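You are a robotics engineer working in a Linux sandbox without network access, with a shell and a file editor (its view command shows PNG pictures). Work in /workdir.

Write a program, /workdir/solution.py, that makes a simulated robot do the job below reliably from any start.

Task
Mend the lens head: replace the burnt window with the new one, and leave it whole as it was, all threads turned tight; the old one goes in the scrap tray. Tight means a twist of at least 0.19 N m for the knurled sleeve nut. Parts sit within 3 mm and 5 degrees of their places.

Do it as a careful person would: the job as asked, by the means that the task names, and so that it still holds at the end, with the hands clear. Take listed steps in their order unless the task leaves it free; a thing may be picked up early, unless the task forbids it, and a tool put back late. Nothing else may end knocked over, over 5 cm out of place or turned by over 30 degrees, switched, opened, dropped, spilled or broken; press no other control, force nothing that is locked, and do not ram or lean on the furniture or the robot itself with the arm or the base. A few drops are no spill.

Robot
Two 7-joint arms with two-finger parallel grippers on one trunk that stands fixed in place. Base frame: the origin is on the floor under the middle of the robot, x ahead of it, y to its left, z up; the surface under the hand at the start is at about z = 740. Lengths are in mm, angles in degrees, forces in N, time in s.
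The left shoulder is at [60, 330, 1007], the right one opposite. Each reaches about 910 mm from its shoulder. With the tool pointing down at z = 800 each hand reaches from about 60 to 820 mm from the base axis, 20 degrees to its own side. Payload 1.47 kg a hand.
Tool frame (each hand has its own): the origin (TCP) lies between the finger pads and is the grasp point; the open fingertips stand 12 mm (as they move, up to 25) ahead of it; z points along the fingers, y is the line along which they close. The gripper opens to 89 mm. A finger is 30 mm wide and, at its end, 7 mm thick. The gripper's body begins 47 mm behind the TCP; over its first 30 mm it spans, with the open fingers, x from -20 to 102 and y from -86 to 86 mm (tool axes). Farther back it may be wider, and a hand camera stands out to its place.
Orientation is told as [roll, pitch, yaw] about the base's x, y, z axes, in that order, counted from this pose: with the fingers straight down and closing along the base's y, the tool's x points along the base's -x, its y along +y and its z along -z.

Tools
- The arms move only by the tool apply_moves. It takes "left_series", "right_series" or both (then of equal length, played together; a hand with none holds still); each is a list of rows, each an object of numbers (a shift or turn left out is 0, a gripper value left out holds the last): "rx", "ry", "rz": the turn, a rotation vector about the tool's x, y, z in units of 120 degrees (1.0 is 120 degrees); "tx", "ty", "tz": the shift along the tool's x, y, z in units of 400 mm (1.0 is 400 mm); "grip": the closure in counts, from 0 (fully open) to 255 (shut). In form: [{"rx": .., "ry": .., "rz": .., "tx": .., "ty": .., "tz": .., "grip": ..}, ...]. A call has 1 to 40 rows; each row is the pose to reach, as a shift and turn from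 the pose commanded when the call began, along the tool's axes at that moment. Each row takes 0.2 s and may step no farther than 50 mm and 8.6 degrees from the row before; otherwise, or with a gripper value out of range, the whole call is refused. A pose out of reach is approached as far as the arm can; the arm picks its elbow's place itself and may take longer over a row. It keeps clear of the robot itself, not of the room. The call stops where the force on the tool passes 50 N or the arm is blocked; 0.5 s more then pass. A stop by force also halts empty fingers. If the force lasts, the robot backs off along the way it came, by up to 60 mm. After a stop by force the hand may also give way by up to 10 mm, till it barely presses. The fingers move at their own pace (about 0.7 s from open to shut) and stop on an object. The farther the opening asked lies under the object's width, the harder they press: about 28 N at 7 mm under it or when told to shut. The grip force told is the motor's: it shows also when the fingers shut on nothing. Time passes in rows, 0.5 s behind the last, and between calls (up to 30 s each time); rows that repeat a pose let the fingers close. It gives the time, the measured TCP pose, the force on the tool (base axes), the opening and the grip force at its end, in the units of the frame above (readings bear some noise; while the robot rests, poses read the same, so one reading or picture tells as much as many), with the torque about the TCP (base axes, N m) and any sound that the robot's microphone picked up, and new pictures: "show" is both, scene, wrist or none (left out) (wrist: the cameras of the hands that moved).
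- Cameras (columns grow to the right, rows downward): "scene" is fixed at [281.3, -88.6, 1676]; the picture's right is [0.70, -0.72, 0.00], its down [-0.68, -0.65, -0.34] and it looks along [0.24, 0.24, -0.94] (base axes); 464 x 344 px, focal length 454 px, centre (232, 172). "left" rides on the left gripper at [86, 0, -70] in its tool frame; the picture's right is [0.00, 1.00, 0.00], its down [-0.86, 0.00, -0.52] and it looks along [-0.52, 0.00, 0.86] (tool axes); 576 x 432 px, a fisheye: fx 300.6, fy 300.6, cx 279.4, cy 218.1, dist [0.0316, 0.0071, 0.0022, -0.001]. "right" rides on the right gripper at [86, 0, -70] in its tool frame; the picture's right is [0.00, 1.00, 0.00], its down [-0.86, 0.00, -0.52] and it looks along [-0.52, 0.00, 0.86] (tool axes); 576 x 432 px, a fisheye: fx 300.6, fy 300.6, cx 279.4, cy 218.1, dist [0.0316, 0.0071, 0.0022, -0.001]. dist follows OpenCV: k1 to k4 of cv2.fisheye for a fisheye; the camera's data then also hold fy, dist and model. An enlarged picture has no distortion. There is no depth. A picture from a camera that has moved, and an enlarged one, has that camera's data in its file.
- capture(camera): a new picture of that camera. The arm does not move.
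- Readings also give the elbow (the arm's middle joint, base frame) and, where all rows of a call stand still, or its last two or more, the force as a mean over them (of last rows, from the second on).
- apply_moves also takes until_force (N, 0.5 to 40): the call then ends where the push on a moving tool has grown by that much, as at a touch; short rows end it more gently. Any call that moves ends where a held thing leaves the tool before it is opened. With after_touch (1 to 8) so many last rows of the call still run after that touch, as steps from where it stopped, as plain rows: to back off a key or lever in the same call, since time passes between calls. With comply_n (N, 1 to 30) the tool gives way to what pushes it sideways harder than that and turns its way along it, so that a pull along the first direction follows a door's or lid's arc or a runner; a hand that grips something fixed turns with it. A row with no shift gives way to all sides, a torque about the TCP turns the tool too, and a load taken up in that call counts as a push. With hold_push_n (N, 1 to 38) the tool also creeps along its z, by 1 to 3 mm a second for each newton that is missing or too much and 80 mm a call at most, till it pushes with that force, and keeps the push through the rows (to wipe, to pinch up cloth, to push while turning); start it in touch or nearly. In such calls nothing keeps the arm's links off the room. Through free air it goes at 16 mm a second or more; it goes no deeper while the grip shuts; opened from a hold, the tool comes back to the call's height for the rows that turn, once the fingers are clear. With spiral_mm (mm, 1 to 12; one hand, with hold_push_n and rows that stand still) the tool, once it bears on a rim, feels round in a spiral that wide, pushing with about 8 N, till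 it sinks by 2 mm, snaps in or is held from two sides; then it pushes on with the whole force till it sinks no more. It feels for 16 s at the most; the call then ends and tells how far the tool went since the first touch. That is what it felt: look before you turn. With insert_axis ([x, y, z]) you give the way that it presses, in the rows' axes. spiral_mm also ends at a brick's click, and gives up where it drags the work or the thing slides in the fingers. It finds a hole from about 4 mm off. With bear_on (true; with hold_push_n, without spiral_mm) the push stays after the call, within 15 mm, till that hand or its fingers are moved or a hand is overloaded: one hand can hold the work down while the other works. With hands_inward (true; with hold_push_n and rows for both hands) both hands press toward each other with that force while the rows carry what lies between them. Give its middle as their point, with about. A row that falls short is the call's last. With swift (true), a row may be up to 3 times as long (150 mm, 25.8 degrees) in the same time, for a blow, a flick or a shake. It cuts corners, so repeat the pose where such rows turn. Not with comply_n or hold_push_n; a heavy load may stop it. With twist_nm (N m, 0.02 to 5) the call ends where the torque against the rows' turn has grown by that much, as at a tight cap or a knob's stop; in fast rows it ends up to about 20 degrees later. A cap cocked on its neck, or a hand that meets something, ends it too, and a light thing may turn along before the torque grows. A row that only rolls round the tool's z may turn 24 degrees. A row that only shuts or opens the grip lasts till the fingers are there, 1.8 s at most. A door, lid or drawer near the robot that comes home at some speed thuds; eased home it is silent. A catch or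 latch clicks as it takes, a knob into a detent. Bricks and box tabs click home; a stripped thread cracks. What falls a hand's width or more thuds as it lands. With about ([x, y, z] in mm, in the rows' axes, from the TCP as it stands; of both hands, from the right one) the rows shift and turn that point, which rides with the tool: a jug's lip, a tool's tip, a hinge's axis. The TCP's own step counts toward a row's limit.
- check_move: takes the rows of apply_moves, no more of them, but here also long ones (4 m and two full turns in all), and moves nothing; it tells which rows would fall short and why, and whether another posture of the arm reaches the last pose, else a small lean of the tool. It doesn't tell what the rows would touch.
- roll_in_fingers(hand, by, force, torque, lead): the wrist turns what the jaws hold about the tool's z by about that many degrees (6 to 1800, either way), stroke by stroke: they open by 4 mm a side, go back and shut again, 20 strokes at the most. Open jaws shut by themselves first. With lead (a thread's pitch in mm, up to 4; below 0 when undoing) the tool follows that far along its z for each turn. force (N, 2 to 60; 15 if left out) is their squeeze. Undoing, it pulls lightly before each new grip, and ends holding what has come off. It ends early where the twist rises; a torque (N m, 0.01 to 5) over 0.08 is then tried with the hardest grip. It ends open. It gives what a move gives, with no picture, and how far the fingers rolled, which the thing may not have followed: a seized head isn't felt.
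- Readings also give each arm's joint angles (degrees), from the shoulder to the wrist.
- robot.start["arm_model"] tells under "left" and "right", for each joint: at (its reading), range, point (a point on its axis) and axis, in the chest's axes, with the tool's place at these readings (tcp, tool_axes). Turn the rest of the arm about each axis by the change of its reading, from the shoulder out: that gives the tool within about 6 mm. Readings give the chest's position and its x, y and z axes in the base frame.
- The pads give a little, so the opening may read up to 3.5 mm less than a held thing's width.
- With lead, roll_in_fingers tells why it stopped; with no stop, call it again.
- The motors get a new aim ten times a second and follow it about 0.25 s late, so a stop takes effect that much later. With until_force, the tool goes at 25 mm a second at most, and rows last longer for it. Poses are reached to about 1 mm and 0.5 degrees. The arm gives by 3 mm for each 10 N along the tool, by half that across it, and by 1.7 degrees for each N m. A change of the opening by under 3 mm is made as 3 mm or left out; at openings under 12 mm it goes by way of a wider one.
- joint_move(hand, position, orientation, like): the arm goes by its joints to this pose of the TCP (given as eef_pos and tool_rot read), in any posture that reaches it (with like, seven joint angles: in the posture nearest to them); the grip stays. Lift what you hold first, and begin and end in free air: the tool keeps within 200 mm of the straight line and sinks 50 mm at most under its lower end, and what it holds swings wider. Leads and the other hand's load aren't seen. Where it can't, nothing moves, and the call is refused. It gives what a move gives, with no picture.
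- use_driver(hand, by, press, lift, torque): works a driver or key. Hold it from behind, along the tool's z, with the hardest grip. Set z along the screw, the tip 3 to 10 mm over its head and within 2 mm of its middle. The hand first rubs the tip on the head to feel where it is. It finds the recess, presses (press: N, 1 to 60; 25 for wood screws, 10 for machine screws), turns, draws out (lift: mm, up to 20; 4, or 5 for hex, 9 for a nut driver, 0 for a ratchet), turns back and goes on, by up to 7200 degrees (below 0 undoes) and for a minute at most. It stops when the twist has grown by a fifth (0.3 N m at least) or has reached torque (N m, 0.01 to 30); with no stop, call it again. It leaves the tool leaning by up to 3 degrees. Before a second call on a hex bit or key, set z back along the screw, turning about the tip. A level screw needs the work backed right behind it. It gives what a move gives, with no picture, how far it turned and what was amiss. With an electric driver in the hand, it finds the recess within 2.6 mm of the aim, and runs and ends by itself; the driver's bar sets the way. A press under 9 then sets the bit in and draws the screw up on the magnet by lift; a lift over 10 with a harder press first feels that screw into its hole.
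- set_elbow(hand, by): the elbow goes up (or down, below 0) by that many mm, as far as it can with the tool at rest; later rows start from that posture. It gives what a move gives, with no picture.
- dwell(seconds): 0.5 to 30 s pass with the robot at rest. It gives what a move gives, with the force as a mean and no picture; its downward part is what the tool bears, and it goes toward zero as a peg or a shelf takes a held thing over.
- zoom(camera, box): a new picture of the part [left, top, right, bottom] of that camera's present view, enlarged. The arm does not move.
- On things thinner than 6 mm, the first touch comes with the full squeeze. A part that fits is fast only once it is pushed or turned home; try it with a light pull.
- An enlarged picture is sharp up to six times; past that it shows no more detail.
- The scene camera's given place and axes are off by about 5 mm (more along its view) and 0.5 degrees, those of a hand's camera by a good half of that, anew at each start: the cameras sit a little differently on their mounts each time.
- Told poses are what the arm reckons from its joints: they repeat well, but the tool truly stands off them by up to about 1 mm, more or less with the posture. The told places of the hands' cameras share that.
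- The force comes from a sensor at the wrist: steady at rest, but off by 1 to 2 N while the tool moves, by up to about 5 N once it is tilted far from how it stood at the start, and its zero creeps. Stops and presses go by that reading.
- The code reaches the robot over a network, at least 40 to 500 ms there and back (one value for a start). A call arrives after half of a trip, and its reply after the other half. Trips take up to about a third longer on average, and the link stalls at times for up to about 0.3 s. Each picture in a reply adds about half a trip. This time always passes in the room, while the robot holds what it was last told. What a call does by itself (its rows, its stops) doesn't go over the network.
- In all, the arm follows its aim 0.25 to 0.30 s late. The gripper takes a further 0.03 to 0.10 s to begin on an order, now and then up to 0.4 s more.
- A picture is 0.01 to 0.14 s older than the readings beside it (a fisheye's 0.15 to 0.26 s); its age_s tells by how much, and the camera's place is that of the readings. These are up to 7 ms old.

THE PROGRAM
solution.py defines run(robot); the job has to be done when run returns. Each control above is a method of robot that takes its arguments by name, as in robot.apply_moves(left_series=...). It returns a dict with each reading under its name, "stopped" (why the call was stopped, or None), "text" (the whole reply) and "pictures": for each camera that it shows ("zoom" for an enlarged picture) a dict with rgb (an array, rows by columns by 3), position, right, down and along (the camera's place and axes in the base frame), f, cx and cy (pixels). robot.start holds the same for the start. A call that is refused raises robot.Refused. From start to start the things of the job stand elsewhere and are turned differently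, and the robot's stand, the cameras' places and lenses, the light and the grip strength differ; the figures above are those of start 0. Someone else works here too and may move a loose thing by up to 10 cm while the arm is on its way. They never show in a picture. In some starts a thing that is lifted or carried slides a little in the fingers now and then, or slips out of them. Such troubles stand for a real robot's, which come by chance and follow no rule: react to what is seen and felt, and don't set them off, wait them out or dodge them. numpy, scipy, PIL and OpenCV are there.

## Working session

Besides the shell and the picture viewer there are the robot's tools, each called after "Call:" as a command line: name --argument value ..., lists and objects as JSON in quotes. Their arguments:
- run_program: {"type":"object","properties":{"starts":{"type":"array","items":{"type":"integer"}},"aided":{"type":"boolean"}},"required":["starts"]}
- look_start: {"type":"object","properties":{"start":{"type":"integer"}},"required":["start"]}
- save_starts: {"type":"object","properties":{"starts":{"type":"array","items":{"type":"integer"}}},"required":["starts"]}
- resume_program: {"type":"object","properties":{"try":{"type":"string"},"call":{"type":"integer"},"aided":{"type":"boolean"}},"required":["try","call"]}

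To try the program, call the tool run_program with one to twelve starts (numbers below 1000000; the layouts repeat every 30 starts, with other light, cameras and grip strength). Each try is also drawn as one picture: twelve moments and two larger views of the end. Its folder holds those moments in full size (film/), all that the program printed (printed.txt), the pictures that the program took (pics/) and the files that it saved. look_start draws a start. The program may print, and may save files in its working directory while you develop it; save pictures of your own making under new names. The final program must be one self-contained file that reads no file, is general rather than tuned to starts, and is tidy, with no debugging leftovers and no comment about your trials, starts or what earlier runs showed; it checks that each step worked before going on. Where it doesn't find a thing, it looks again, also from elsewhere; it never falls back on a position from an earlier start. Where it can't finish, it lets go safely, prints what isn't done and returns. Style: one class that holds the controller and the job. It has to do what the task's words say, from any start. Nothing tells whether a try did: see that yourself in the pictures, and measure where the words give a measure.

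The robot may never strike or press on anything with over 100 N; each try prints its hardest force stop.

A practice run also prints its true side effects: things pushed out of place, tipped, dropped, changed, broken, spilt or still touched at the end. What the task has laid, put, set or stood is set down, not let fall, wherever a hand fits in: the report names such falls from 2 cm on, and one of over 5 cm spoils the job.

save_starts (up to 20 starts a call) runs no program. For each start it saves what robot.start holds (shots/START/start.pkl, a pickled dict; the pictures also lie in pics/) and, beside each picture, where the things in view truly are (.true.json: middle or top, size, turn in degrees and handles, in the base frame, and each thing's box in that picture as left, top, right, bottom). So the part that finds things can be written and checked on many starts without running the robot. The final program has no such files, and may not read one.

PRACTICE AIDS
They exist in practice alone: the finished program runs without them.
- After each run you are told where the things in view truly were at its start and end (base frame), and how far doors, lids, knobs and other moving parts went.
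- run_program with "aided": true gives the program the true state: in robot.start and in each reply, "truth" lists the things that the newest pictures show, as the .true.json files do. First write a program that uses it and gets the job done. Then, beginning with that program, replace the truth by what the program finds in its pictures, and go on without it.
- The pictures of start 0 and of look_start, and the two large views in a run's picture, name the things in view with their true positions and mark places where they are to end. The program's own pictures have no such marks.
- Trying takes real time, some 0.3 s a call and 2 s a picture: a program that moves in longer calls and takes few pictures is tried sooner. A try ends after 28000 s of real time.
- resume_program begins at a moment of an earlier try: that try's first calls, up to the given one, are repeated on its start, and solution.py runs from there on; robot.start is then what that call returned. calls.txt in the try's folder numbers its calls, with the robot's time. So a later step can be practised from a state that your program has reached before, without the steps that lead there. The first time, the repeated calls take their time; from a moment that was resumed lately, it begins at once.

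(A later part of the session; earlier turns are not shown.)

```bash
cd /workdir; ls; ls dev; wc -l dev/mender.py; sed -n 1,330p dev/mender.py
```

```text
dev
pics
runs
shots
solution.py
start0
aided.py
base.py
build.sh
c1.py
core0.py
ed.py
exp1.py
hough.py
lg.sh
mender.py
mender_v1.py
mender_v2.py
mender_v3.py
mender_v4.py
mont.py
o2.py
off.py
old_aided_solution.py
refine.py
refine2.py
s1.py
scen.py
scen2.py
scen3.py
scen4.py
scen5.py
show.py
t1.py
t10.py
t11.py
t12.py
t2.py
t3.py
t4.py
t5.py
t6.py
t7.py
t8.py
t9.py
tight.sh
u1.py
vis.py
wrap.py
xb.sh
z1.py
z2.py
1377 dev/mender.py
"""Replaces the burnt window of a lens head with the new one and screws the head together again.

Every part is round, so it is found by fitting its outline to the edges in a hand camera's picture.
Lengths are in mm and angles in degrees; poses are in the base frame unless said otherwise.
"""
from types import SimpleNamespace as Record

import cv2
import numpy as np
from scipy.spatial.transform import Rotation

UP = np.array([0.0, 0.0, 1.0])
DOWNWARD = np.diag([-1.0, 1.0, -1.0])
SIDE = {'left': 1, 'right': -1}
SHOULDER = {hand: np.array([60.0, 330.0 * side, 1007.0]) for hand, side in SIDE.items()}
EASY_YAW = {'left': 55, 'right': -30}

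# Half cross-sections of the parts, as (radius, height over the part's foot).
SOCKET = [(11.9, 6.7), (15.3, 6.7), (15.3, 0.8), (16.1, 0), (20.5, 0)]
WINDOW = [(0, 13.5), (11.9, 13.5), *SOCKET, (20.4, 12.8), (15, 13), (15, 17.6), (13.6, 19), (11.9, 19), (11.9, 16), (0, 16)]
OUTLINE = {
    'body': [(0, 15.2), (29.9, 15.2), (29.9, 55.5), (28, 57.5), (0, 57.5)],
    'neck': [(0, 0), (20.5, 0), (20.5, 15.5), (15, 15.5), (15, 20.1), (13.6, 21.5), (11.7, 21.5), (0, 21.5)],
    'burnt': WINDOW,
    'new': WINDOW,
    'ring': [*SOCKET, (20.5, 12), (15, 12), (15, 16.6), (13.6, 18), (11.9, 18)],
    'nozzle': [*SOCKET, (20.5, 9.4), (19.5, 10.5), (15, 10.5), (7, 36), (3.8, 36)],
    'nut': [(16, 46), (21.7, 46), (21.7, 0), (26.9, 0), (26.9, 49.4), (25.4, 51), (16, 51)],
}
# From a part's foot up to the foot of the next one on the head; the tight nut reaches down over the others.
RISE = {'body': 57.5, 'neck': 15.5, 'burnt': 13, 'new': 13, 'ring': 12, 'nozzle': -35, 'nut': 51}
# From a part's foot up to the middle of the wall that the fingers take.
WAIST = {'burnt': 6.5, 'new': 6.5, 'ring': 6, 'nozzle': 5, 'nut': 28}
NAME = {'burnt': 'burnt window', 'new': 'new window', 'ring': 'air ring', 'nozzle': 'copper nozzle', 'nut': 'sleeve nut'}
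PAIR = ('ring', 'nozzle')
TABLE_HEIGHT, BOARD_THICKNESS = 740, 12
PLATE = (130, 100, 15)
TRAY, TRAY_FLOOR = (110, 100, 28), 4
THREAD_PITCH, THREAD_LENGTH, STROKE, TIGHT = 1.5, 6.0, 300, 0.29

# Colours, as the lowest and highest (hue, saturation, value).
TINT = {
    'teal': ((160, 0.14, 0.15), (200, 0.5, 1)),
    'wood': ((26, 0.25, 0.35), (44, 0.56, 1)),
    'yellow': ((39, 0.6, 0.25), (62, 1, 1)),
    'blue': ((203, 0.15, 0.08), (242, 1, 1)),
    'purple': ((235, 0.2, 0), (300, 1, 1)),
    'red': ((-20, 0.33, 0.06), (13, 1, 1)),
    'copper': ((13, 0.5, 0.08), (33, 1, 1)),
    'black': ((-60, 0, 0), (300, 0.45, 0.3)),
    'dull': ((-60, 0, 0.1), (300, 0.42, 1)),
    'grey': ((-60, 0, 0.25), (300, 0.17, 1)),
    'soot': ((15, 0, 0.1), (150, 0.45, 0.55)),
    'brown': ((15, 0.12, 0.12), (55, 0.6, 0.8)),
    'clear': ((160, 0.06, 0.2), (228, 0.5, 1)),
}
# The colours of each part's wall and glass, and the colour that gives it away from afar.
WALL = {'body': 'blue', 'neck': 'dull', 'burnt': 'dull', 'new': 'dull', 'ring': 'red', 'nozzle': 'copper', 'nut': 'black'}
GLASS = {'neck': 'purple', 'burnt': 'brown', 'new': 'clear'}
TELLTALE = {'burnt': 'soot', 'new': 'grey', 'ring': 'red', 'nozzle': 'copper', 'nut': 'black'}
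FAINT_MATCH, GOOD_MATCH, CLEAR_MATCH = 0.42, 0.58, 0.68


def unit(vector):
    return vector / (np.linalg.norm(vector, axis=-1, keepdims=True) + 1e-12)


def turn(axis, degrees):
    return Rotation.from_rotvec(np.asarray(axis, float) * degrees, degrees=True).as_matrix()


def wrap(degrees):
    return (degrees + 180) % 360 - 180


def heading(vector):
    return np.degrees(np.arctan2(vector[1], vector[0]))


def angle_between(a, b):
    return np.degrees(np.arccos(np.clip(a @ b, -1, 1)))


def apart(a, b):
    """Distance as seen from above."""
    return np.linalg.norm((a - b)[..., :2], axis=-1)


def frame_of(axis):
    side = unit(np.cross(axis, (1, 0, 0) if abs(axis[0]) < 0.8 else (0, 1, 0)))
    return np.column_stack([side, np.cross(axis, side), axis])


def lattice(reaches, steps):
    ticks = [np.arange(-(reach // step), reach // step + 1) * step for reach, step in zip(reaches, steps)]
    return np.stack(np.meshgrid(*ticks, indexing='ij'), -1).reshape(-1, len(ticks))


def attitude(yaw, pitch=0.0):
    """A tool that points down, turned by yaw, then tipped about its closing line; a pitch over 0 raises the camera."""
    return turn(UP, yaw) @ DOWNWARD @ turn((0, 1, 0), pitch)


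def yaw_of(rotation):
    return heading(rotation[:, 1]) - 90


def fingertip(gap):
    """How far the fingertips stand ahead of the TCP."""
    return float(np.interp(gap, (30, 40, 47, 54, 68, 89), (24.7, 24.4, 23.1, 22.1, 19.6, 12.2)))


def counts(gap):
    return int(np.clip((88.8 - gap) / 0.348, 0, 255))


def tinted(rgb, tint):
    hsv = cv2.cvtColor(rgb.reshape(1, -1, 3).astype(np.float32) / 255, cv2.COLOR_RGB2HSV).reshape(rgb.shape)
    hsv[..., 0] = (hsv[..., 0] + 60) % 360 - 60
    return np.all((hsv >= TINT[tint][0]) & (hsv <= TINT[tint][1]), axis=-1)


def sample(image, pixels):
    flat = pixels.reshape(-1, 2).astype(np.float32)
    places = np.resize(flat, (len(flat) // 1024 + 1, 1024, 2))
    values = cv2.remap(image, places, None, cv2.INTER_LINEAR).reshape(-1, image.shape[2])
    return values[:len(flat)].reshape(*pixels.shape[:-1], image.shape[2])


class Mender:
    """The controller and the job. A step whose check fails raises RuntimeError; the job then takes stock and goes on."""

    def __init__(self, robot):
        self.robot = robot
        self.readings = dict(robot.start)
        self.models, self.lens = {}, {}
        self.mount = {hand: np.zeros(3) for hand in SIDE}
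        self.calibrated = set()
        self.hand = None
        self.board_height = TABLE_HEIGHT + BOARD_THICKNESS
        self.head = self.plate = self.tray = None
        self.teal, self.wood = np.zeros((2, *self.cells(0).shape[:2]), np.uint8)
        self.inland = self.cluttered = None
        self.board = self.backdrop = np.zeros((0, 3))
        self.window = 'burnt'
        self.stack = self.chain('nut')
        self.top = self.askew = self.load = None
        self.loose = {}
        self.scrapped = self.tight = self.fell_in = False
        self.troubles = []

    # ------------------------------------------------------------------ shapes

    @staticmethod
    def body(parts, foot, axis=UP):
        """Parts that sit on one another, with the place of the lowest one's foot and their axis."""
        return Record(parts=tuple(parts), foot=np.array(foot, float), axis=unit(np.array(axis, float)), match=0.0)

    def model(self, parts):
        """The creases, the flanks and the filled cross-section of parts that sit on one another."""
        if parts not in self.models:
            solid = np.zeros((640, 128), np.uint8)
            corners, flanks, base = set(), [], 0.0
            for index, part in enumerate(parts):
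                outline = np.array(OUTLINE[part], float) + (0, base)
                cv2.fillPoly(solid, [np.round(outline * 4 + (0, 16)).astype(np.int32)], 1)
                corners |= {(r, z) for r, z in outline if r > 0}
                for a, b in zip(outline, np.roll(outline, -1, 0)):
                    count = int(np.linalg.norm(b - a) / 1.5) if a[0] + b[0] else 0
                    normal = unit(np.array([b[1] - a[1], a[0] - b[0]]))
                    flanks += [(*(a + (b - a) * (k + 0.5) / count), *normal, index) for k in range(count)]
                base += RISE[part]
            creases = [(r, z, angle) for r, z in sorted(corners)
                       for angle in np.linspace(0, 2 * np.pi, int(r * 3) + 16, endpoint=False)]
            radius, height = np.max(list(corners), axis=0)
            self.models[parts] = Record(solid=cv2.erode(solid, np.ones((3, 3))) > 0, creases=np.array(creases),
                                        flanks=np.array(flanks), radius=radius, height=height,
                                        extent=np.hypot(radius, height / 2))
        return self.models[parts]

    def centre(self, body):
        return body.foot + body.axis * self.model(body.parts).height / 2

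    def centred(self, parts, centre, axis):
        return self.body(parts, centre - axis * self.model(parts).height / 2, axis)

    def flipped(self, body):
        return self.centred(body.parts, self.centre(body), -body.axis)

    def hull(self, body):
        """Points on a body's creases; its outermost points are among them."""
        r, z, angle = self.model(body.parts).creases.T
        return np.column_stack([r * np.cos(angle), r * np.sin(angle), z]) @ frame_of(body.axis).T + body.foot

    def skin(self, body):
        """Points spread over a body's surface, with their normals, radii and the index of their part."""
        frame = frame_of(body.axis)
        r, z, outward, upward, index = np.repeat(self.model(body.parts).flanks, 20, axis=0).T
        cos, sin = np.cos(np.arange(len(r)) * 0.32), np.sin(np.arange(len(r)) * 0.32)
        points = np.column_stack([r * cos, r * sin, z]) @ frame.T + body.foot
        return points, np.column_stack([outward * cos, outward * sin, upward]) @ frame.T, r, index

    def chain(self, top):
        """The parts of the head from its body up to this one."""
        order = ('body', 'neck', top if top in ('burnt', 'new') else self.window, 'ring', 'nozzle', 'nut')
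        return order[:order.index(top) + 1]

    def seated(self, parts):
        """These parts in their place on the head."""
        return self.body(parts, self.head + UP * sum(RISE[part] for part in self.chain(parts[0])[:-1]))

    @staticmethod
    def finger_boxes(gap, tip):
        inner = gap / 2
        boxes = [((-15, inner, tip - 30), (15, inner + 8, tip)), ((-18, inner, -47), (18, inner + 30, tip - 30))]
        return boxes + [((low[0], -high[1], low[2]), (high[0], -low[1], high[2])) for low, high in boxes]

    @staticmethod
    def rectangle(centre, size, yaw, step=4.0):
        """Points along the sides of a level rectangle, and the directions of those sides."""
        points, tangents = [], []
        for length, width, way in (size[0], size[1], yaw), (size[1], size[0], yaw + 90):
            along, across = turn(UP, way).T[:2]
            for offset in (-width / 2, width / 2):
                ticks = lattice((length / 2,), (step,))
                points.append(centre + offset * across + ticks * along)
                tangents.append(np.ones_like(ticks) * along)
        return np.vstack(points), np.vstack(tangents)

    # ------------------------------------------------------------------ pictures

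    def view(self, picture, hand, distance=np.inf):
        """A picture of things this far off made ready for matching: its camera, its log brightness and the way of its edges."""
        position, rotation = self.pose(hand)
        smooth = max(1.0, 0.25 * picture['f'] / distance)
        shade = cv2.GaussianBlur(np.log(picture['rgb'].astype(np.float32) + 25), (0, 0), smooth)
        gx, gy = cv2.Sobel(shade, cv2.CV_32F, 1, 0) / 8, cv2.Sobel(shade, cv2.CV_32F, 0, 1) / 8
        tensor = np.dstack([(gx * gx - gy * gy).sum(2), (2 * gx * gy).sum(2), (gx * gx + gy * gy).sum(2)])
        tensor = cv2.GaussianBlur(tensor, (0, 0), 0.8 * smooth)
        noise = 4 * float(np.median(tensor[..., 2])) + 1e-4 / smooth ** 2
        return Record(picture=picture, colour=cv2.blur(picture['rgb'], (3, 3)), shade=shade, noise=noise ** 0.5,
                      grain={0: tensor[..., :2] / (tensor[..., 2:] + noise)},
                      eye=picture['position'] + rotation @ self.mount[hand],
                      axes=np.array([picture[key] for key in ('right', 'down', 'along')]),
                      position=position, rotation=rotation, gap=self.gap(hand))

    def look(self, hand, centre=None, radius=None):
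        """The hand camera's whole view, or an enlarged one of the ball round a point."""
        if centre is None or hand not in self.lens:
            self.lens[hand] = self.view(self.call('capture', camera=hand)['pictures'][hand], hand)
        lens = self.lens[hand]
        if centre is None:
            return lens
        position, rotation = self.pose(hand)
        target = lens.position + lens.rotation @ rotation.T @ (centre - position)
        size = np.array(lens.shade.shape[1::-1])
        distance = np.linalg.norm(target - lens.eye)
        half = np.clip(lens.picture['f'] * np.arcsin(min(radius / distance, 1)), 40, 150)
        middle = np.clip(self.project(lens, target), half + 1, size - half - 1)
        box = [int(edge) for edge in (*(middle - half), *(middle + half))]
        return self.view(self.call('zoom', camera=hand, box=box)['pictures']['zoom'], hand, distance)

    @staticmethod
    def project(view, points):
        picture, local = view.picture, (points - view.eye) @ view.axes.T
        if picture.get('model') == 'fisheye':
            radial = np.linalg.norm(local[..., :2], axis=-1) + 1e-9
            angle = np.minimum(np.arctan2(radial, local[..., 2]), 1.5)
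            scale = angle * np.polyval([*picture['dist'][::-1], 1], angle ** 2) / radial
        else:
            scale = 1 / np.maximum(local[..., 2], 1.0)
        focal = (picture['f'], picture.get('fy', picture['f']))
        return local[..., :2] * scale[..., None] * focal + (picture['cx'], picture['cy'])

    def magnification(self, view, point):
        """Pixels for each mm at this point."""
        across = frame_of(unit(point - view.eye)).T[:2]
        return np.linalg.norm(self.project(view, point + across) - self.project(view, point), axis=1).mean()

    @staticmethod
    def along_sight(view, point, height):
        """Where the line of sight through a point passes this height."""
        return view.eye + (point - view.eye) * (height - view.eye[2]) / (point[..., 2:] - view.eye[2])

    def in_frame(self, view, points):
        pixels = self.project(view, points)
        return np.all((pixels > 3) & (pixels < np.array(view.shade.shape[1::-1]) - 4), axis=1)

    def in_sight(self, view, points, bodies):
        """Which points lie in the picture, hidden neither by the gripper nor by these bodies."""
        seen = self.in_frame(view, points)
        eye, rays = (view.eye - view.position) @ view.rotation, (points - view.eye) @ view.rotation + 1e-9
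        for low, high in np.array(self.finger_boxes(view.gap, fingertip(view.gap)) + [((-20, -86, -77), (40, 86, -47))]):
            cuts = np.sort([(low - 0.7 - eye) / rays, (high + 0.7 - eye) / rays], axis=0)
            seen &= (cuts[0].max(1) > np.minimum(cuts[1].min(1), 1)) | (cuts[1].min(1) < 0)
        for body in bodies:
            model, frame = self.model(body.parts), frame_of(body.axis)
            start = (points - body.foot) @ frame
            way = unit((view.eye - body.foot) @ frame - start)
            nearest = ((UP * model.height / 2 - start) * way).sum(1)
            passing = np.linalg.norm(start + way * nearest[:, None] - UP * model.height / 2, axis=1)
            near = seen & (passing < model.extent)
            lengths = np.maximum(nearest[near] - model.extent, 0.6)[:, None] + np.arange(0, 2 * model.extent, 1.3)
            x, y, z = (start[near, k, None] + way[near, k, None] * lengths for k in range(3))
            column = np.minimum(np.sqrt(x * x + y * y) * 4 + 0.5, 127).astype(int)
            seen[near] = ~model.solid[np.clip(z * 4 + 16.5, 0, 639).astype(int), column].any(1)
        return seen

    def contour(self, view, body, cover=(), thin=1):
        """Points and directions of those creases and silhouettes of a body that a view shows."""
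        model, frame = self.model(body.parts), frame_of(body.axis)
        r, z, angle = model.creases[::thin].T
        points = [np.column_stack([r * np.cos(angle), r * np.sin(angle), z])]
        tangents = [np.column_stack([-np.sin(angle), np.cos(angle), 0 * z])]
        eye = (view.eye - body.foot) @ frame
        r, z, outward, upward, _ = model.flanks[model.flanks[:, 2] > 0.1][::thin].T
        cosine = (r - upward * (eye[2] - z) / outward) / (np.hypot(*eye[:2]) + 1e-9)
        for side in (-1, 1):
            angle = np.arctan2(eye[1], eye[0]) + side * np.arccos(np.clip(cosine, -1, 1))
            cos, sin, grazed = np.cos(angle), np.sin(angle), abs(cosine) < 1
            points.append(np.column_stack([r * cos, r * sin, z])[grazed])
            tangents.append(np.column_stack([-upward * cos, -upward * sin, outward])[grazed])
        points, tangents = np.vstack(points) @ frame.T + body.foot, np.vstack(tangents) @ frame.T
        seen = self.in_sight(view, points, [body, *cover])
        return points[seen], tangents[seen]

    def agreement(self, view, points, tangents, shifts=np.zeros((1, 3)), blur=0.0):
        """How well the picture's edges run along a contour at each of these shifts, from -1 to 1."""
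        if len(points) < 20:
            return np.zeros(len(shifts))
```

```bash
cd /workdir; sed -n 330,700p dev/mender.py
```

```text
            return np.zeros(len(shifts))
        sigma = round(2 * blur * self.magnification(view, points.mean(0))) / 2
        if sigma not in view.grain:
            view.grain[sigma] = cv2.GaussianBlur(view.grain[0], (0, 0), sigma)
        x, y = unit(self.project(view, points + 0.3 * tangents) - self.project(view, points)).T
        grain = sample(view.grain[sigma], self.project(view, points + shifts[:, None]))
        return (grain[..., 0] * (y * y - x * x) - grain[..., 1] * 2 * x * y).mean(1)

    def nearest_edges(self, view, pixels, normals, span):
        """For each pixel, the way along its normal to the likeliest edge within span, and how clear that edge is."""
        steps = np.arange(-np.ceil(span) - 1, np.ceil(span) + 1.1, 0.5)
        strip = sample(view.shade, pixels[:, None] + steps[:, None] * normals[:, None])
        slope, steps = np.linalg.norm(strip[:, 2:] - strip[:, :-2], axis=2), steps[2:-2]
        before, here, after = slope[:, :-2], slope[:, 1:-1], slope[:, 2:]
        merit = (here >= before) * (here > after) * here / (here + 3 * view.noise) * np.exp(-(steps / span) ** 2)
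        best = np.arange(len(pixels)), merit.argmax(1)
        bend = np.maximum(2 * here[best] - before[best] - after[best], 1e-9)
        offsets = steps[best[1]] + np.clip(0.25 * (after[best] - before[best]) / bend, -0.3, 0.3)
        return offsets, (merit[best] > 0) * here[best] ** 2 / (here[best] ** 2 + 4 * view.noise ** 2)

    def fit(self, view, guess, cover, lean):
        """Pulls a body onto the edges of a view; its axis may give by about lean degrees."""
        body, scale = self.body(guess.parts, guess.foot, guess.axis), self.magnification(view, self.centre(guess))
        stiffness = 1 / np.radians(max(lean, 1e-3))
        prior = np.diag([0.05, 0.05, 0.05, stiffness, stiffness])
        for reach in (2.0, 1.6, 1.2, 0.9, 0.7, 0.5, 0.5):
            points, tangents = self.contour(view, body, cover)
            if len(points) < 40:
                return body
            pixels, centre, across = self.project(view, points), self.centre(body), frame_of(body.axis)[:, :2]
            normals = unit(self.project(view, points + 0.3 * tangents) - pixels)[:, ::-1] * (1, -1)
            offsets, trust = self.nearest_edges(view, pixels, normals, np.clip(reach * scale, 2, 30))
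            pull = np.column_stack([((self.project(view, points + 0.1 * way) - pixels) * normals).sum(1) for way in np.eye(3)])
            design = np.hstack([pull, np.cross(points - centre, pull) @ across]) / (0.1 * scale)
            back, change = np.r_[0, 0, 0, np.cross(body.axis, guess.axis) @ across * stiffness], np.zeros(5)
            for _ in range(4):
                weights = 2.5 * np.sqrt(trust) / (1 + ((offsets / scale - design @ change) / (0.3 * reach)) ** 2)
                change = np.linalg.lstsq(np.vstack([design * weights[:, None], prior]),
                                         np.r_[offsets / scale * weights, back], rcond=None)[0]
            body = self.centred(body.parts, centre + change[:3], Rotation.from_rotvec(across @ change[3:]).apply(body.axis))
        framed = self.in_frame(view, self.hull(body)).mean()
        body.match = float(self.agreement(view, *self.contour(view, body, cover))[0] * min(framed / 0.6, 1))
        return body

    def best_fit(self, view, guesses, reach, depth, lean=0.0, cover=()):
        """The best fit near any of the guesses: within reach across the view, depth along it and lean degrees."""
        step, seeds = max(1.0, reach / 10), []
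        for guess in guesses:
            centre = self.centre(guess)
            sight = frame_of(unit(centre - view.eye))
            offsets = lattice((reach, reach, depth), (step, step, 3 * step))
            for tilt in lattice((lean, lean), (9, 9)):
                axis = turn(frame_of(guess.axis)[:, :2] @ tilt, 1) @ guess.axis
                contour = self.contour(view, self.centred(guess.parts, centre, axis), cover, thin=3)
                scores = self.agreement(view, *contour, offsets @ sight.T, 0.35 * step)
                for _ in range(3):
                    best = offsets[scores.argmax()]
                    seeds.append((scores.max(), self.centred(guess.parts, centre + sight @ best, axis)))
                    scores[np.linalg.norm((offsets - best) / (1, 1, 3), axis=1) < 1.5 * step] = -1
        seeds.sort(key=lambda seed: -seed[0])
        found = max((self.fit(view, seed, cover, lean) for _, seed in seeds[:4 + len(seeds) // 10]), key=lambda b: b.match)
        return max(found, self.fit(view, found, cover, lean), key=lambda b: b.match)

    def right_colours(self, view, body, cover):
        """Whether each part's wall has its colour, and no glass has more of another glass's colour than of its own."""
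        points, normals, radii, index = self.skin(body)
        seen = (unit(view.eye - points) * normals).sum(1) > 0.35
        seen[seen] = self.in_sight(view, points[seen], [body, *cover])
        colours = sample(view.colour, self.project(view, points))
        for k, part in enumerate(body.parts):
            wall = seen & (index == k) & ((radii > 13) | (part == body.parts[-1]))
            glass = seen & (index == k) & (radii > 4.5) & (radii < 10.5) & (normals[:, 2] > 0.9)
            if wall.sum() >= 12 and tinted(colours[wall], WALL[part]).mean() < 0.35:
                return False
            if part in GLASS and glass.sum() >= 12:
                shares = {owner: tinted(colours[glass], tint).mean() for owner, tint in GLASS.items()}
                if shares[part] < max(shares.values()) - 0.1:
                    return False
        return True

    def recognise(self, view, guesses, reach, depth, lean=0.0, cover=(), least=GOOD_MATCH):
        """The best fit if both its edges and its colours bear it out, else None."""
        body = self.best_fit(view, guesses, reach, depth, lean, cover)
        return body if body.match > least and self.right_colours(view, body, cover) else None

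    @staticmethod
    def clear(find):
        return find is not None and find.match > CLEAR_MATCH

    @staticmethod
    def better(find, rival, margin=0.0):
        """The first of two finds, unless its rival fits better by a margin; either may be None."""
        return rival if rival and (not find or rival.match > find.match + margin) else find

    def watch(self, hand, body, reach=10, lean=0.0, cover=()):
        """A body as an enlarged picture shows it now, or None. A faint match counts if nothing round about fits better."""
        centre, extent = self.centre(body), self.model(body.parts).extent
        near = self.recognise(self.look(hand, centre, extent + reach), [body], reach, max(reach, 10), lean, cover, FAINT_MATCH)
        if self.clear(near):
            return near
        view = self.look(hand, centre, extent + 30)
        least = max(self.fit(view, near, cover, lean).match + 0.04, FAINT_MATCH) if near else GOOD_MATCH
        guesses = [body, self.flipped(body)] if body.parts in self.loose else [body]
        return self.recognise(view, guesses, 30, 20, 3 * lean, cover, least) or near

    def identify(self, view, part, place, support, cover):
        """A part about this line of sight, however it is turned; the less likely a pose, the better it has to fit."""
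        lying = 117 if part == 'nozzle' else 90
        found, merit, coloured = None, GOOD_MATCH, False
        for tilts, lean, handicap in ((0, 180), 0.5, 0), ((lying,), 9, 0.02), (range(15, 180, 15), 9, 0.08):
            if merit > 0.8 or len(tilts) > 2 and not coloured:
                break
            guesses = []
            for tilt in tilts:
                for yaw in np.linspace(0, 360, int(23 * np.sin(np.radians(tilt))) + 1, endpoint=False):
                    axis = turn(UP, yaw) @ turn((0, 1, 0), tilt) @ UP
                    under = self.hull(self.centred((part,), np.zeros(3), axis))[:, 2].min()
                    guesses.append(self.centred((part,), self.along_sight(view, place, support - under), axis))
            rough = self.best_fit(view, guesses, 18, 16, 0.9 * lean, cover)
            coloured = coloured or self.right_colours(view, rough, cover)
            body = self.recognise(view, [rough, self.flipped(rough)], 5, 6, lean, cover, merit + handicap)
            if body:
                found, merit = body, body.match - handicap
        return found

    @staticmethod
    def cells(height):
        """A level grid, 3 mm fine, over all that the arms reach."""
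        return (lattice((450, 600, 0), (3, 3, 1)) + (480, 0, height)).reshape(301, 401, 3)

    def floor_plan(self, view, height):
        """The picture laid flat on a level plane: the cells, their colours and which of them the picture shows."""
        cells = self.cells(height)
        shown = self.in_sight(view, cells.reshape(-1, 3), []).reshape(cells.shape[:2])
        return cells, sample(view.colour, self.project(view, cells)), shown

    @staticmethod
    def largest_patch(mask):
        mask = cv2.morphologyEx(mask.astype(np.uint8), cv2.MORPH_OPEN, np.ones((3, 3)))
        count, labels, stats, _ = cv2.connectedComponentsWithStats(mask)
        return labels == 1 + stats[1:, cv2.CC_STAT_AREA].argmax() if count > 1 else mask > 0

    @staticmethod
    def depth_in(mask):
        """For each cell, how far it lies inside a region."""
        return 3 * cv2.distanceTransform(mask.astype(np.uint8), cv2.DIST_L2, 5)

    def map_board(self, view):
        """Adds to the map of the board and of the bare table; what covers the table behind the board counts as a slope."""
        cells, colours, shown = self.floor_plan(view, self.board_height)
        self.teal |= self.largest_patch(tinted(colours, 'teal') & shown)
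        self.wood |= cv2.morphologyEx((tinted(colours, 'wood') & shown).astype(np.uint8), cv2.MORPH_OPEN, np.ones((5, 5)))
        if not self.teal.any():
            return False
        corners = cv2.boxPoints(cv2.minAreaRect(cv2.findNonZero(self.teal))).round().astype(np.int32)
        board = cv2.fillConvexPoly(np.zeros_like(self.teal), corners, 1)
        self.inland = self.depth_in(board) - self.depth_in(1 - board)
        self.board = cells[::2, ::2][board[::2, ::2] > 0]
        covered = self.depth_in(1 - (board | self.wood))
        self.cluttered = self.depth_in(covered < 36) < 36
        slope = cells + UP * (2 * covered[..., None] - BOARD_THICKNESS)
        self.backdrop = slope[(covered > 36) & (covered < 135) & (cells[..., 0] > self.board[:, 0].mean())][::5]
        return True

    def map_plate(self, view):
        """Notes how the plate under the head is turned."""
        shifts = lattice((6, 6, 0), (1, 1, 1))
        self.plate = max(range(0, 180, 2), key=lambda yaw: self.agreement(
            view, *self.rectangle(self.head + UP * PLATE[2], PLATE, yaw), shifts, 1.0).max())

    def map_tray(self, view, cover=()):
        """Notes the middle of the tray's floor and the way of its long side, if the view shows the tray."""
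        height = self.board_height + TRAY[2]
        cells, colours, shown = self.floor_plan(view, height)
        patch = self.largest_patch(tinted(colours, 'yellow') & shown)
        if not 600 < patch.sum() < 2400:
            return False
        middle, _, yaw = cv2.minAreaRect(cells[patch][:, :2].astype(np.float32))
        rim, shifts, fits = np.r_[middle, height], lattice((21, 21, 0), (1.5, 1.5, 1)), []
        for way in (yaw + lattice((6,), (3,)) + (0, 90)).ravel():
            points, tangents = self.rectangle(rim, TRAY, way)
            seen = self.in_sight(view, points, cover)
            scores = self.agreement(view, points[seen], tangents[seen], shifts, 1.0)
            fits.append((scores.max(), way, shifts[scores.argmax()]))
        score, way, shift = max(fits, key=lambda fit: fit[0])
        if score > 0.35:
            self.tray = Record(floor=rim + shift - UP * (TRAY[2] - TRAY_FLOOR), yaw=way)
        return score > 0.35

    def sweep(self, view, parts):
        """The three places on the board at which these parts, standing upright, fit a view best."""
        places = self.cells(self.board_height)[self.inland > 0]
        tiles = np.round(places[:, 0] / 60) * 100 + np.round(places[:, 1] / 60)
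        scores = np.zeros(len(places))
        for tile in np.unique(tiles):
            middle = places[tiles == tile].mean(0)
            contour = self.contour(view, self.body(parts, middle), thin=4)
            if len(contour[0]) > 50:
                scores[tiles == tile] = self.agreement(view, *contour, places[tiles == tile] - middle, 1.2)
        return self.peaks(places, scores, 3, 0.1)

    @staticmethod
    def peaks(places, merit, count, least):
        """The places of highest merit that lie well apart."""
        best, merit = [], merit.copy()
        while len(best) < count and merit.max() > least:
            best.append(places[merit.argmax()])
            merit[apart(places, best[-1]) < 35] = 0
        return best

    def likely_places(self, view, part):
        """Places on the board's plane, best first, behind which a small thing of this part's colour shows."""
        cells, colours, shown = self.floor_plan(view, self.board_height)
        shown[shown] = self.in_sight(view, cells[shown], self.known_bodies())
        shown = cv2.erode(shown.astype(np.uint8), np.ones((3, 3))) > 0

        def spread(values, mm):
            return cv2.GaussianBlur(values.astype(np.float32), (0, 0), mm / 3)

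        grain = sample(view.grain[0], self.project(view, cells)) * shown[..., None]
        roundness = spread(np.linalg.norm(grain, axis=2), 12) - np.linalg.norm(spread(grain, 12), axis=2)
        merit = spread(tinted(colours, TELLTALE[part]) & shown, 10) * roundness * ~self.cluttered
        on_plate = self.ground(self.along_sight(view, cells, self.board_height + PLATE[2]), 8) > self.board_height
        merit[on_plate | (self.inland < -10)] *= 0.3
        return self.peaks(cells.reshape(-1, 3), merit.ravel(), 6, 0.003)

    def ground(self, points, margin=0.0):
        """The height of the plate, the board or the table under each point, with the first two grown by a margin."""
        index = np.clip((points - self.cells(0)[0, 0])[..., :2] / 3 + 0.5, 0, np.subtract(self.inland.shape, 1)).astype(int)
        on_board = self.inland[index[..., 0], index[..., 1]] > -margin
        on_plate = np.all(abs((points - self.head) @ turn(UP, self.plate))[..., :2] < np.divide(PLATE[:2], 2) + margin, axis=-1)
        return self.board_height + np.where(on_plate, PLATE[2], np.where(on_board, 0, -BOARD_THICKNESS))

    def on_ground(self, body):
        """Whether a body neither hangs in the air nor sinks into the ground."""
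        points = self.hull(body)
        return (points[:, 2] - self.ground(points, 8)).min() < 9 and (points[:, 2] - self.ground(points, -8)).min() > -8

    def in_tray(self, body):
        if self.tray is None:
            return False
        offset = (self.centre(body) - self.tray.floor) @ turn(UP, self.tray.yaw)
        return bool(np.all(abs(offset[:2]) < np.array(TRAY[:2]) / 2 - 12)) and self.hull(body)[:, 2].min() < self.tray.floor[2] + 8

    # ------------------------------------------------------------------ motion

    def call(self, control, **arguments):
        reply = getattr(self.robot, control)(**arguments)
        self.readings.update(reply)
        return reply

    def pose(self, hand):
        rotation = Rotation.from_euler('xyz', self.readings[hand + '_tool_rot'], degrees=True).as_matrix() @ DOWNWARD
        return np.array(self.readings[hand + '_eef_pos'], float), rotation

    def gap(self, hand):
        return self.readings[hand + '_finger_gap']

    def wound(self, hand):
        """The last joint's angle, counted in the sense of a turn about the tool's z."""
        return -SIDE[hand] * self.readings[hand + '_joint angles'][6]

    def play(self, hand, rows, **stop):
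        """Runs rows; tells whether the stop that was asked for ended them. Any other stop is a trouble."""
        stopped = self.call('apply_moves', **{hand + '_series': rows}, **stop)['stopped']
        if stopped and not (stop and ('as much as was asked' in stopped or 'torque grew' in stopped)):
            raise RuntimeError(f'the {hand} hand was stopped: {stopped}')
        return bool(stopped)

    def rows(self, hand, poses):
        position, rotation = self.pose(hand)
        rows, spin = [], np.zeros(3)
        for place, turned in poses:
            vector = Rotation.from_matrix(rotation.T @ turned).as_rotvec(degrees=True)
            spin = min(vector, vector - 360 * unit(vector), key=lambda choice: np.linalg.norm(choice - spin))
            values = (*(place - position) @ rotation / 400, *spin / 120)
            rows.append({key: float(value) for key, value in zip(('tx', 'ty', 'tz', 'rx', 'ry', 'rz'), values)})
        return rows

    def move(self, hand, position, rotation=None, pace=None, **stop):
        """Goes straight to a pose at pace mm a row, more gently with a load."""
        start, held = self.pose(hand)
        swing = Rotation.from_matrix(held.T @ (held if rotation is None else rotation)).as_rotvec(degrees=True)
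        pace = pace or (22 if self.load else 42)
        count = int(np.clip(np.ceil(max(np.linalg.norm(position - start) / pace, np.linalg.norm(swing) / 8)), 1, 39))
        rows = self.rows(hand, [(start + (position - start) * k / count, held @ turn(swing, k / count))
                                for k in range(1, count + 1)])
        return self.play(hand, rows + rows[-1:], **stop)

    def settle(self, hand, position, rotation):
        """Corrects the pose in small moves till it is met closely."""
        for _ in range(3):
            miss = position - self.pose(hand)[0]
            if np.hypot(*miss[:2]) < 0.8 and abs(miss[2]) < 1.2:
                return
            self.move(hand, position, rotation, pace=10)
        if np.linalg.norm(position - self.pose(hand)[0]) > 2.5:
            raise RuntimeError(f'the {hand} hand does not reach its pose')

    def roll(self, hand, degrees, advance=0.0, pace=23.5, **stop):
        """Turns the tool about its z, advancing along it."""
        count = int(np.clip(np.ceil(abs(degrees) / pace), 1, 39))
        rows = [{'rz': float(degrees * k / count / 120), 'tz': float(advance * k / count / 400)} for k in range(1, count + 1)]
        return self.play(hand, rows + rows[-1:], **stop)

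    def open_to(self, hand, gap):
        if abs(self.gap(hand) - gap) > 2:
            self.play(hand, [{'grip': counts(gap)}])

    def shut_on(self, hand, width):
        self.play(hand, [{'grip': 255}])
        if not width - 4.5 < self.gap(hand) < width + 3:
            raise RuntimeError(f'the fingers shut to {self.gap(hand)} mm, not on a part of {width:.0f} mm')

    def easy_yaw(self, hand):
        """The yaw in which a hand works by preference; it changes with each trouble, to give a fresh view."""
        return EASY_YAW[hand] + SIDE[hand] * (0, 30, 15, 45)[len(self.troubles) % 4]

    def home(self, hand):
        return attitude(self.easy_yaw(hand))

    def roll_for(self, hand, position, rotation):
        """The turn of the plumb tool that leads to a pose within the last joint's range, and that joint's angle there."""
        here, held = self.pose(hand)
        bearing, wound = heading(here - SHOULDER[hand]), self.wound(hand)
        if held[2, 2] > -0.98:
            wound += wrap(bearing - yaw_of(held) + 180 - wound)
        swung = wound + wrap(heading(position - SHOULDER[hand]) - bearing)
        shortest = wrap(yaw_of(held) - yaw_of(rotation))
        if abs(shortest) < 20:
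            return shortest, swung + shortest
        return wrap(swung + shortest) - swung, wrap(swung + shortest)

    def known_bodies(self):
        bodies = list(self.loose.values())
        return bodies if self.head is None else [self.body(self.stack, self.head), *bodies]

    def obstacles(self, but=()):
        """Points on everything known that stands on the table, but for these parts."""
        clouds = [self.board]
        for body in self.known_bodies():
            points, _, _, index = self.skin(body)
            clouds.append(points[np.isin(index, [k for k, part in enumerate(body.parts) if part not in but])][::3])
        if self.head is not None:
            cells = np.pad(lattice((PLATE[0] / 2, PLATE[1] / 2), (5, 5)), ((0, 0), (0, 1)))
            clouds.append(self.head + UP * PLATE[2] + cells @ turn(UP, self.plate).T)
        if self.tray is not None:
            for inset in (-6, 2, 10):
                size = np.subtract(TRAY[:2], inset)
                clouds.append(self.rectangle(self.tray.floor + UP * (TRAY[2] - TRAY_FLOOR), size, self.tray.yaw)[0])
        return np.vstack(clouds)

    def clearance(self, obstacles, position, rotation, gap, tip):
        """The least distance of the gripper and the wrist from the obstacles that rise above the fingertips; below 0 inside."""
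        lowest = position[2] + tip * rotation[2, 2] - 15 * abs(rotation[2, 0])
        local = (obstacles[obstacles[:, 2] > lowest - 0.5] - position) @ rotation
        boxes = [*self.finger_boxes(gap, tip), ((-20, -86, -77), (102, 86, -47)), ((-45, -86, -150), (115, 86, -77)),
                 ((-55, -55, -330), (55, 55, -150))]
        outside = np.array([np.maximum(low - local, local - high) for low, high in np.array(boxes)])
        return (np.linalg.norm(np.maximum(outside, 0), axis=2) + np.minimum(outside.max(2), 0)).min(initial=99)

    def route(self, hand, position, rotation):
        """The legs to a pose, each as (position, rotation, roll): up, round, across above everything, and down."""
        here, held = self.pose(hand)
        if apart(position, here) < 12 and Rotation.from_matrix(held.T @ rotation).magnitude() < 0.25:
            return [(position, rotation, 0)]
        hanging = 30.0
        if self.load:
            hanging = max(hanging, *(-(self.hull(self.load) @ turned[2]).min() for turned in (held, rotation)))
        tallest = self.board_height + 170 if self.head is None else self.obstacles()[:, 2].max()
        height = tallest + hanging + 17
```

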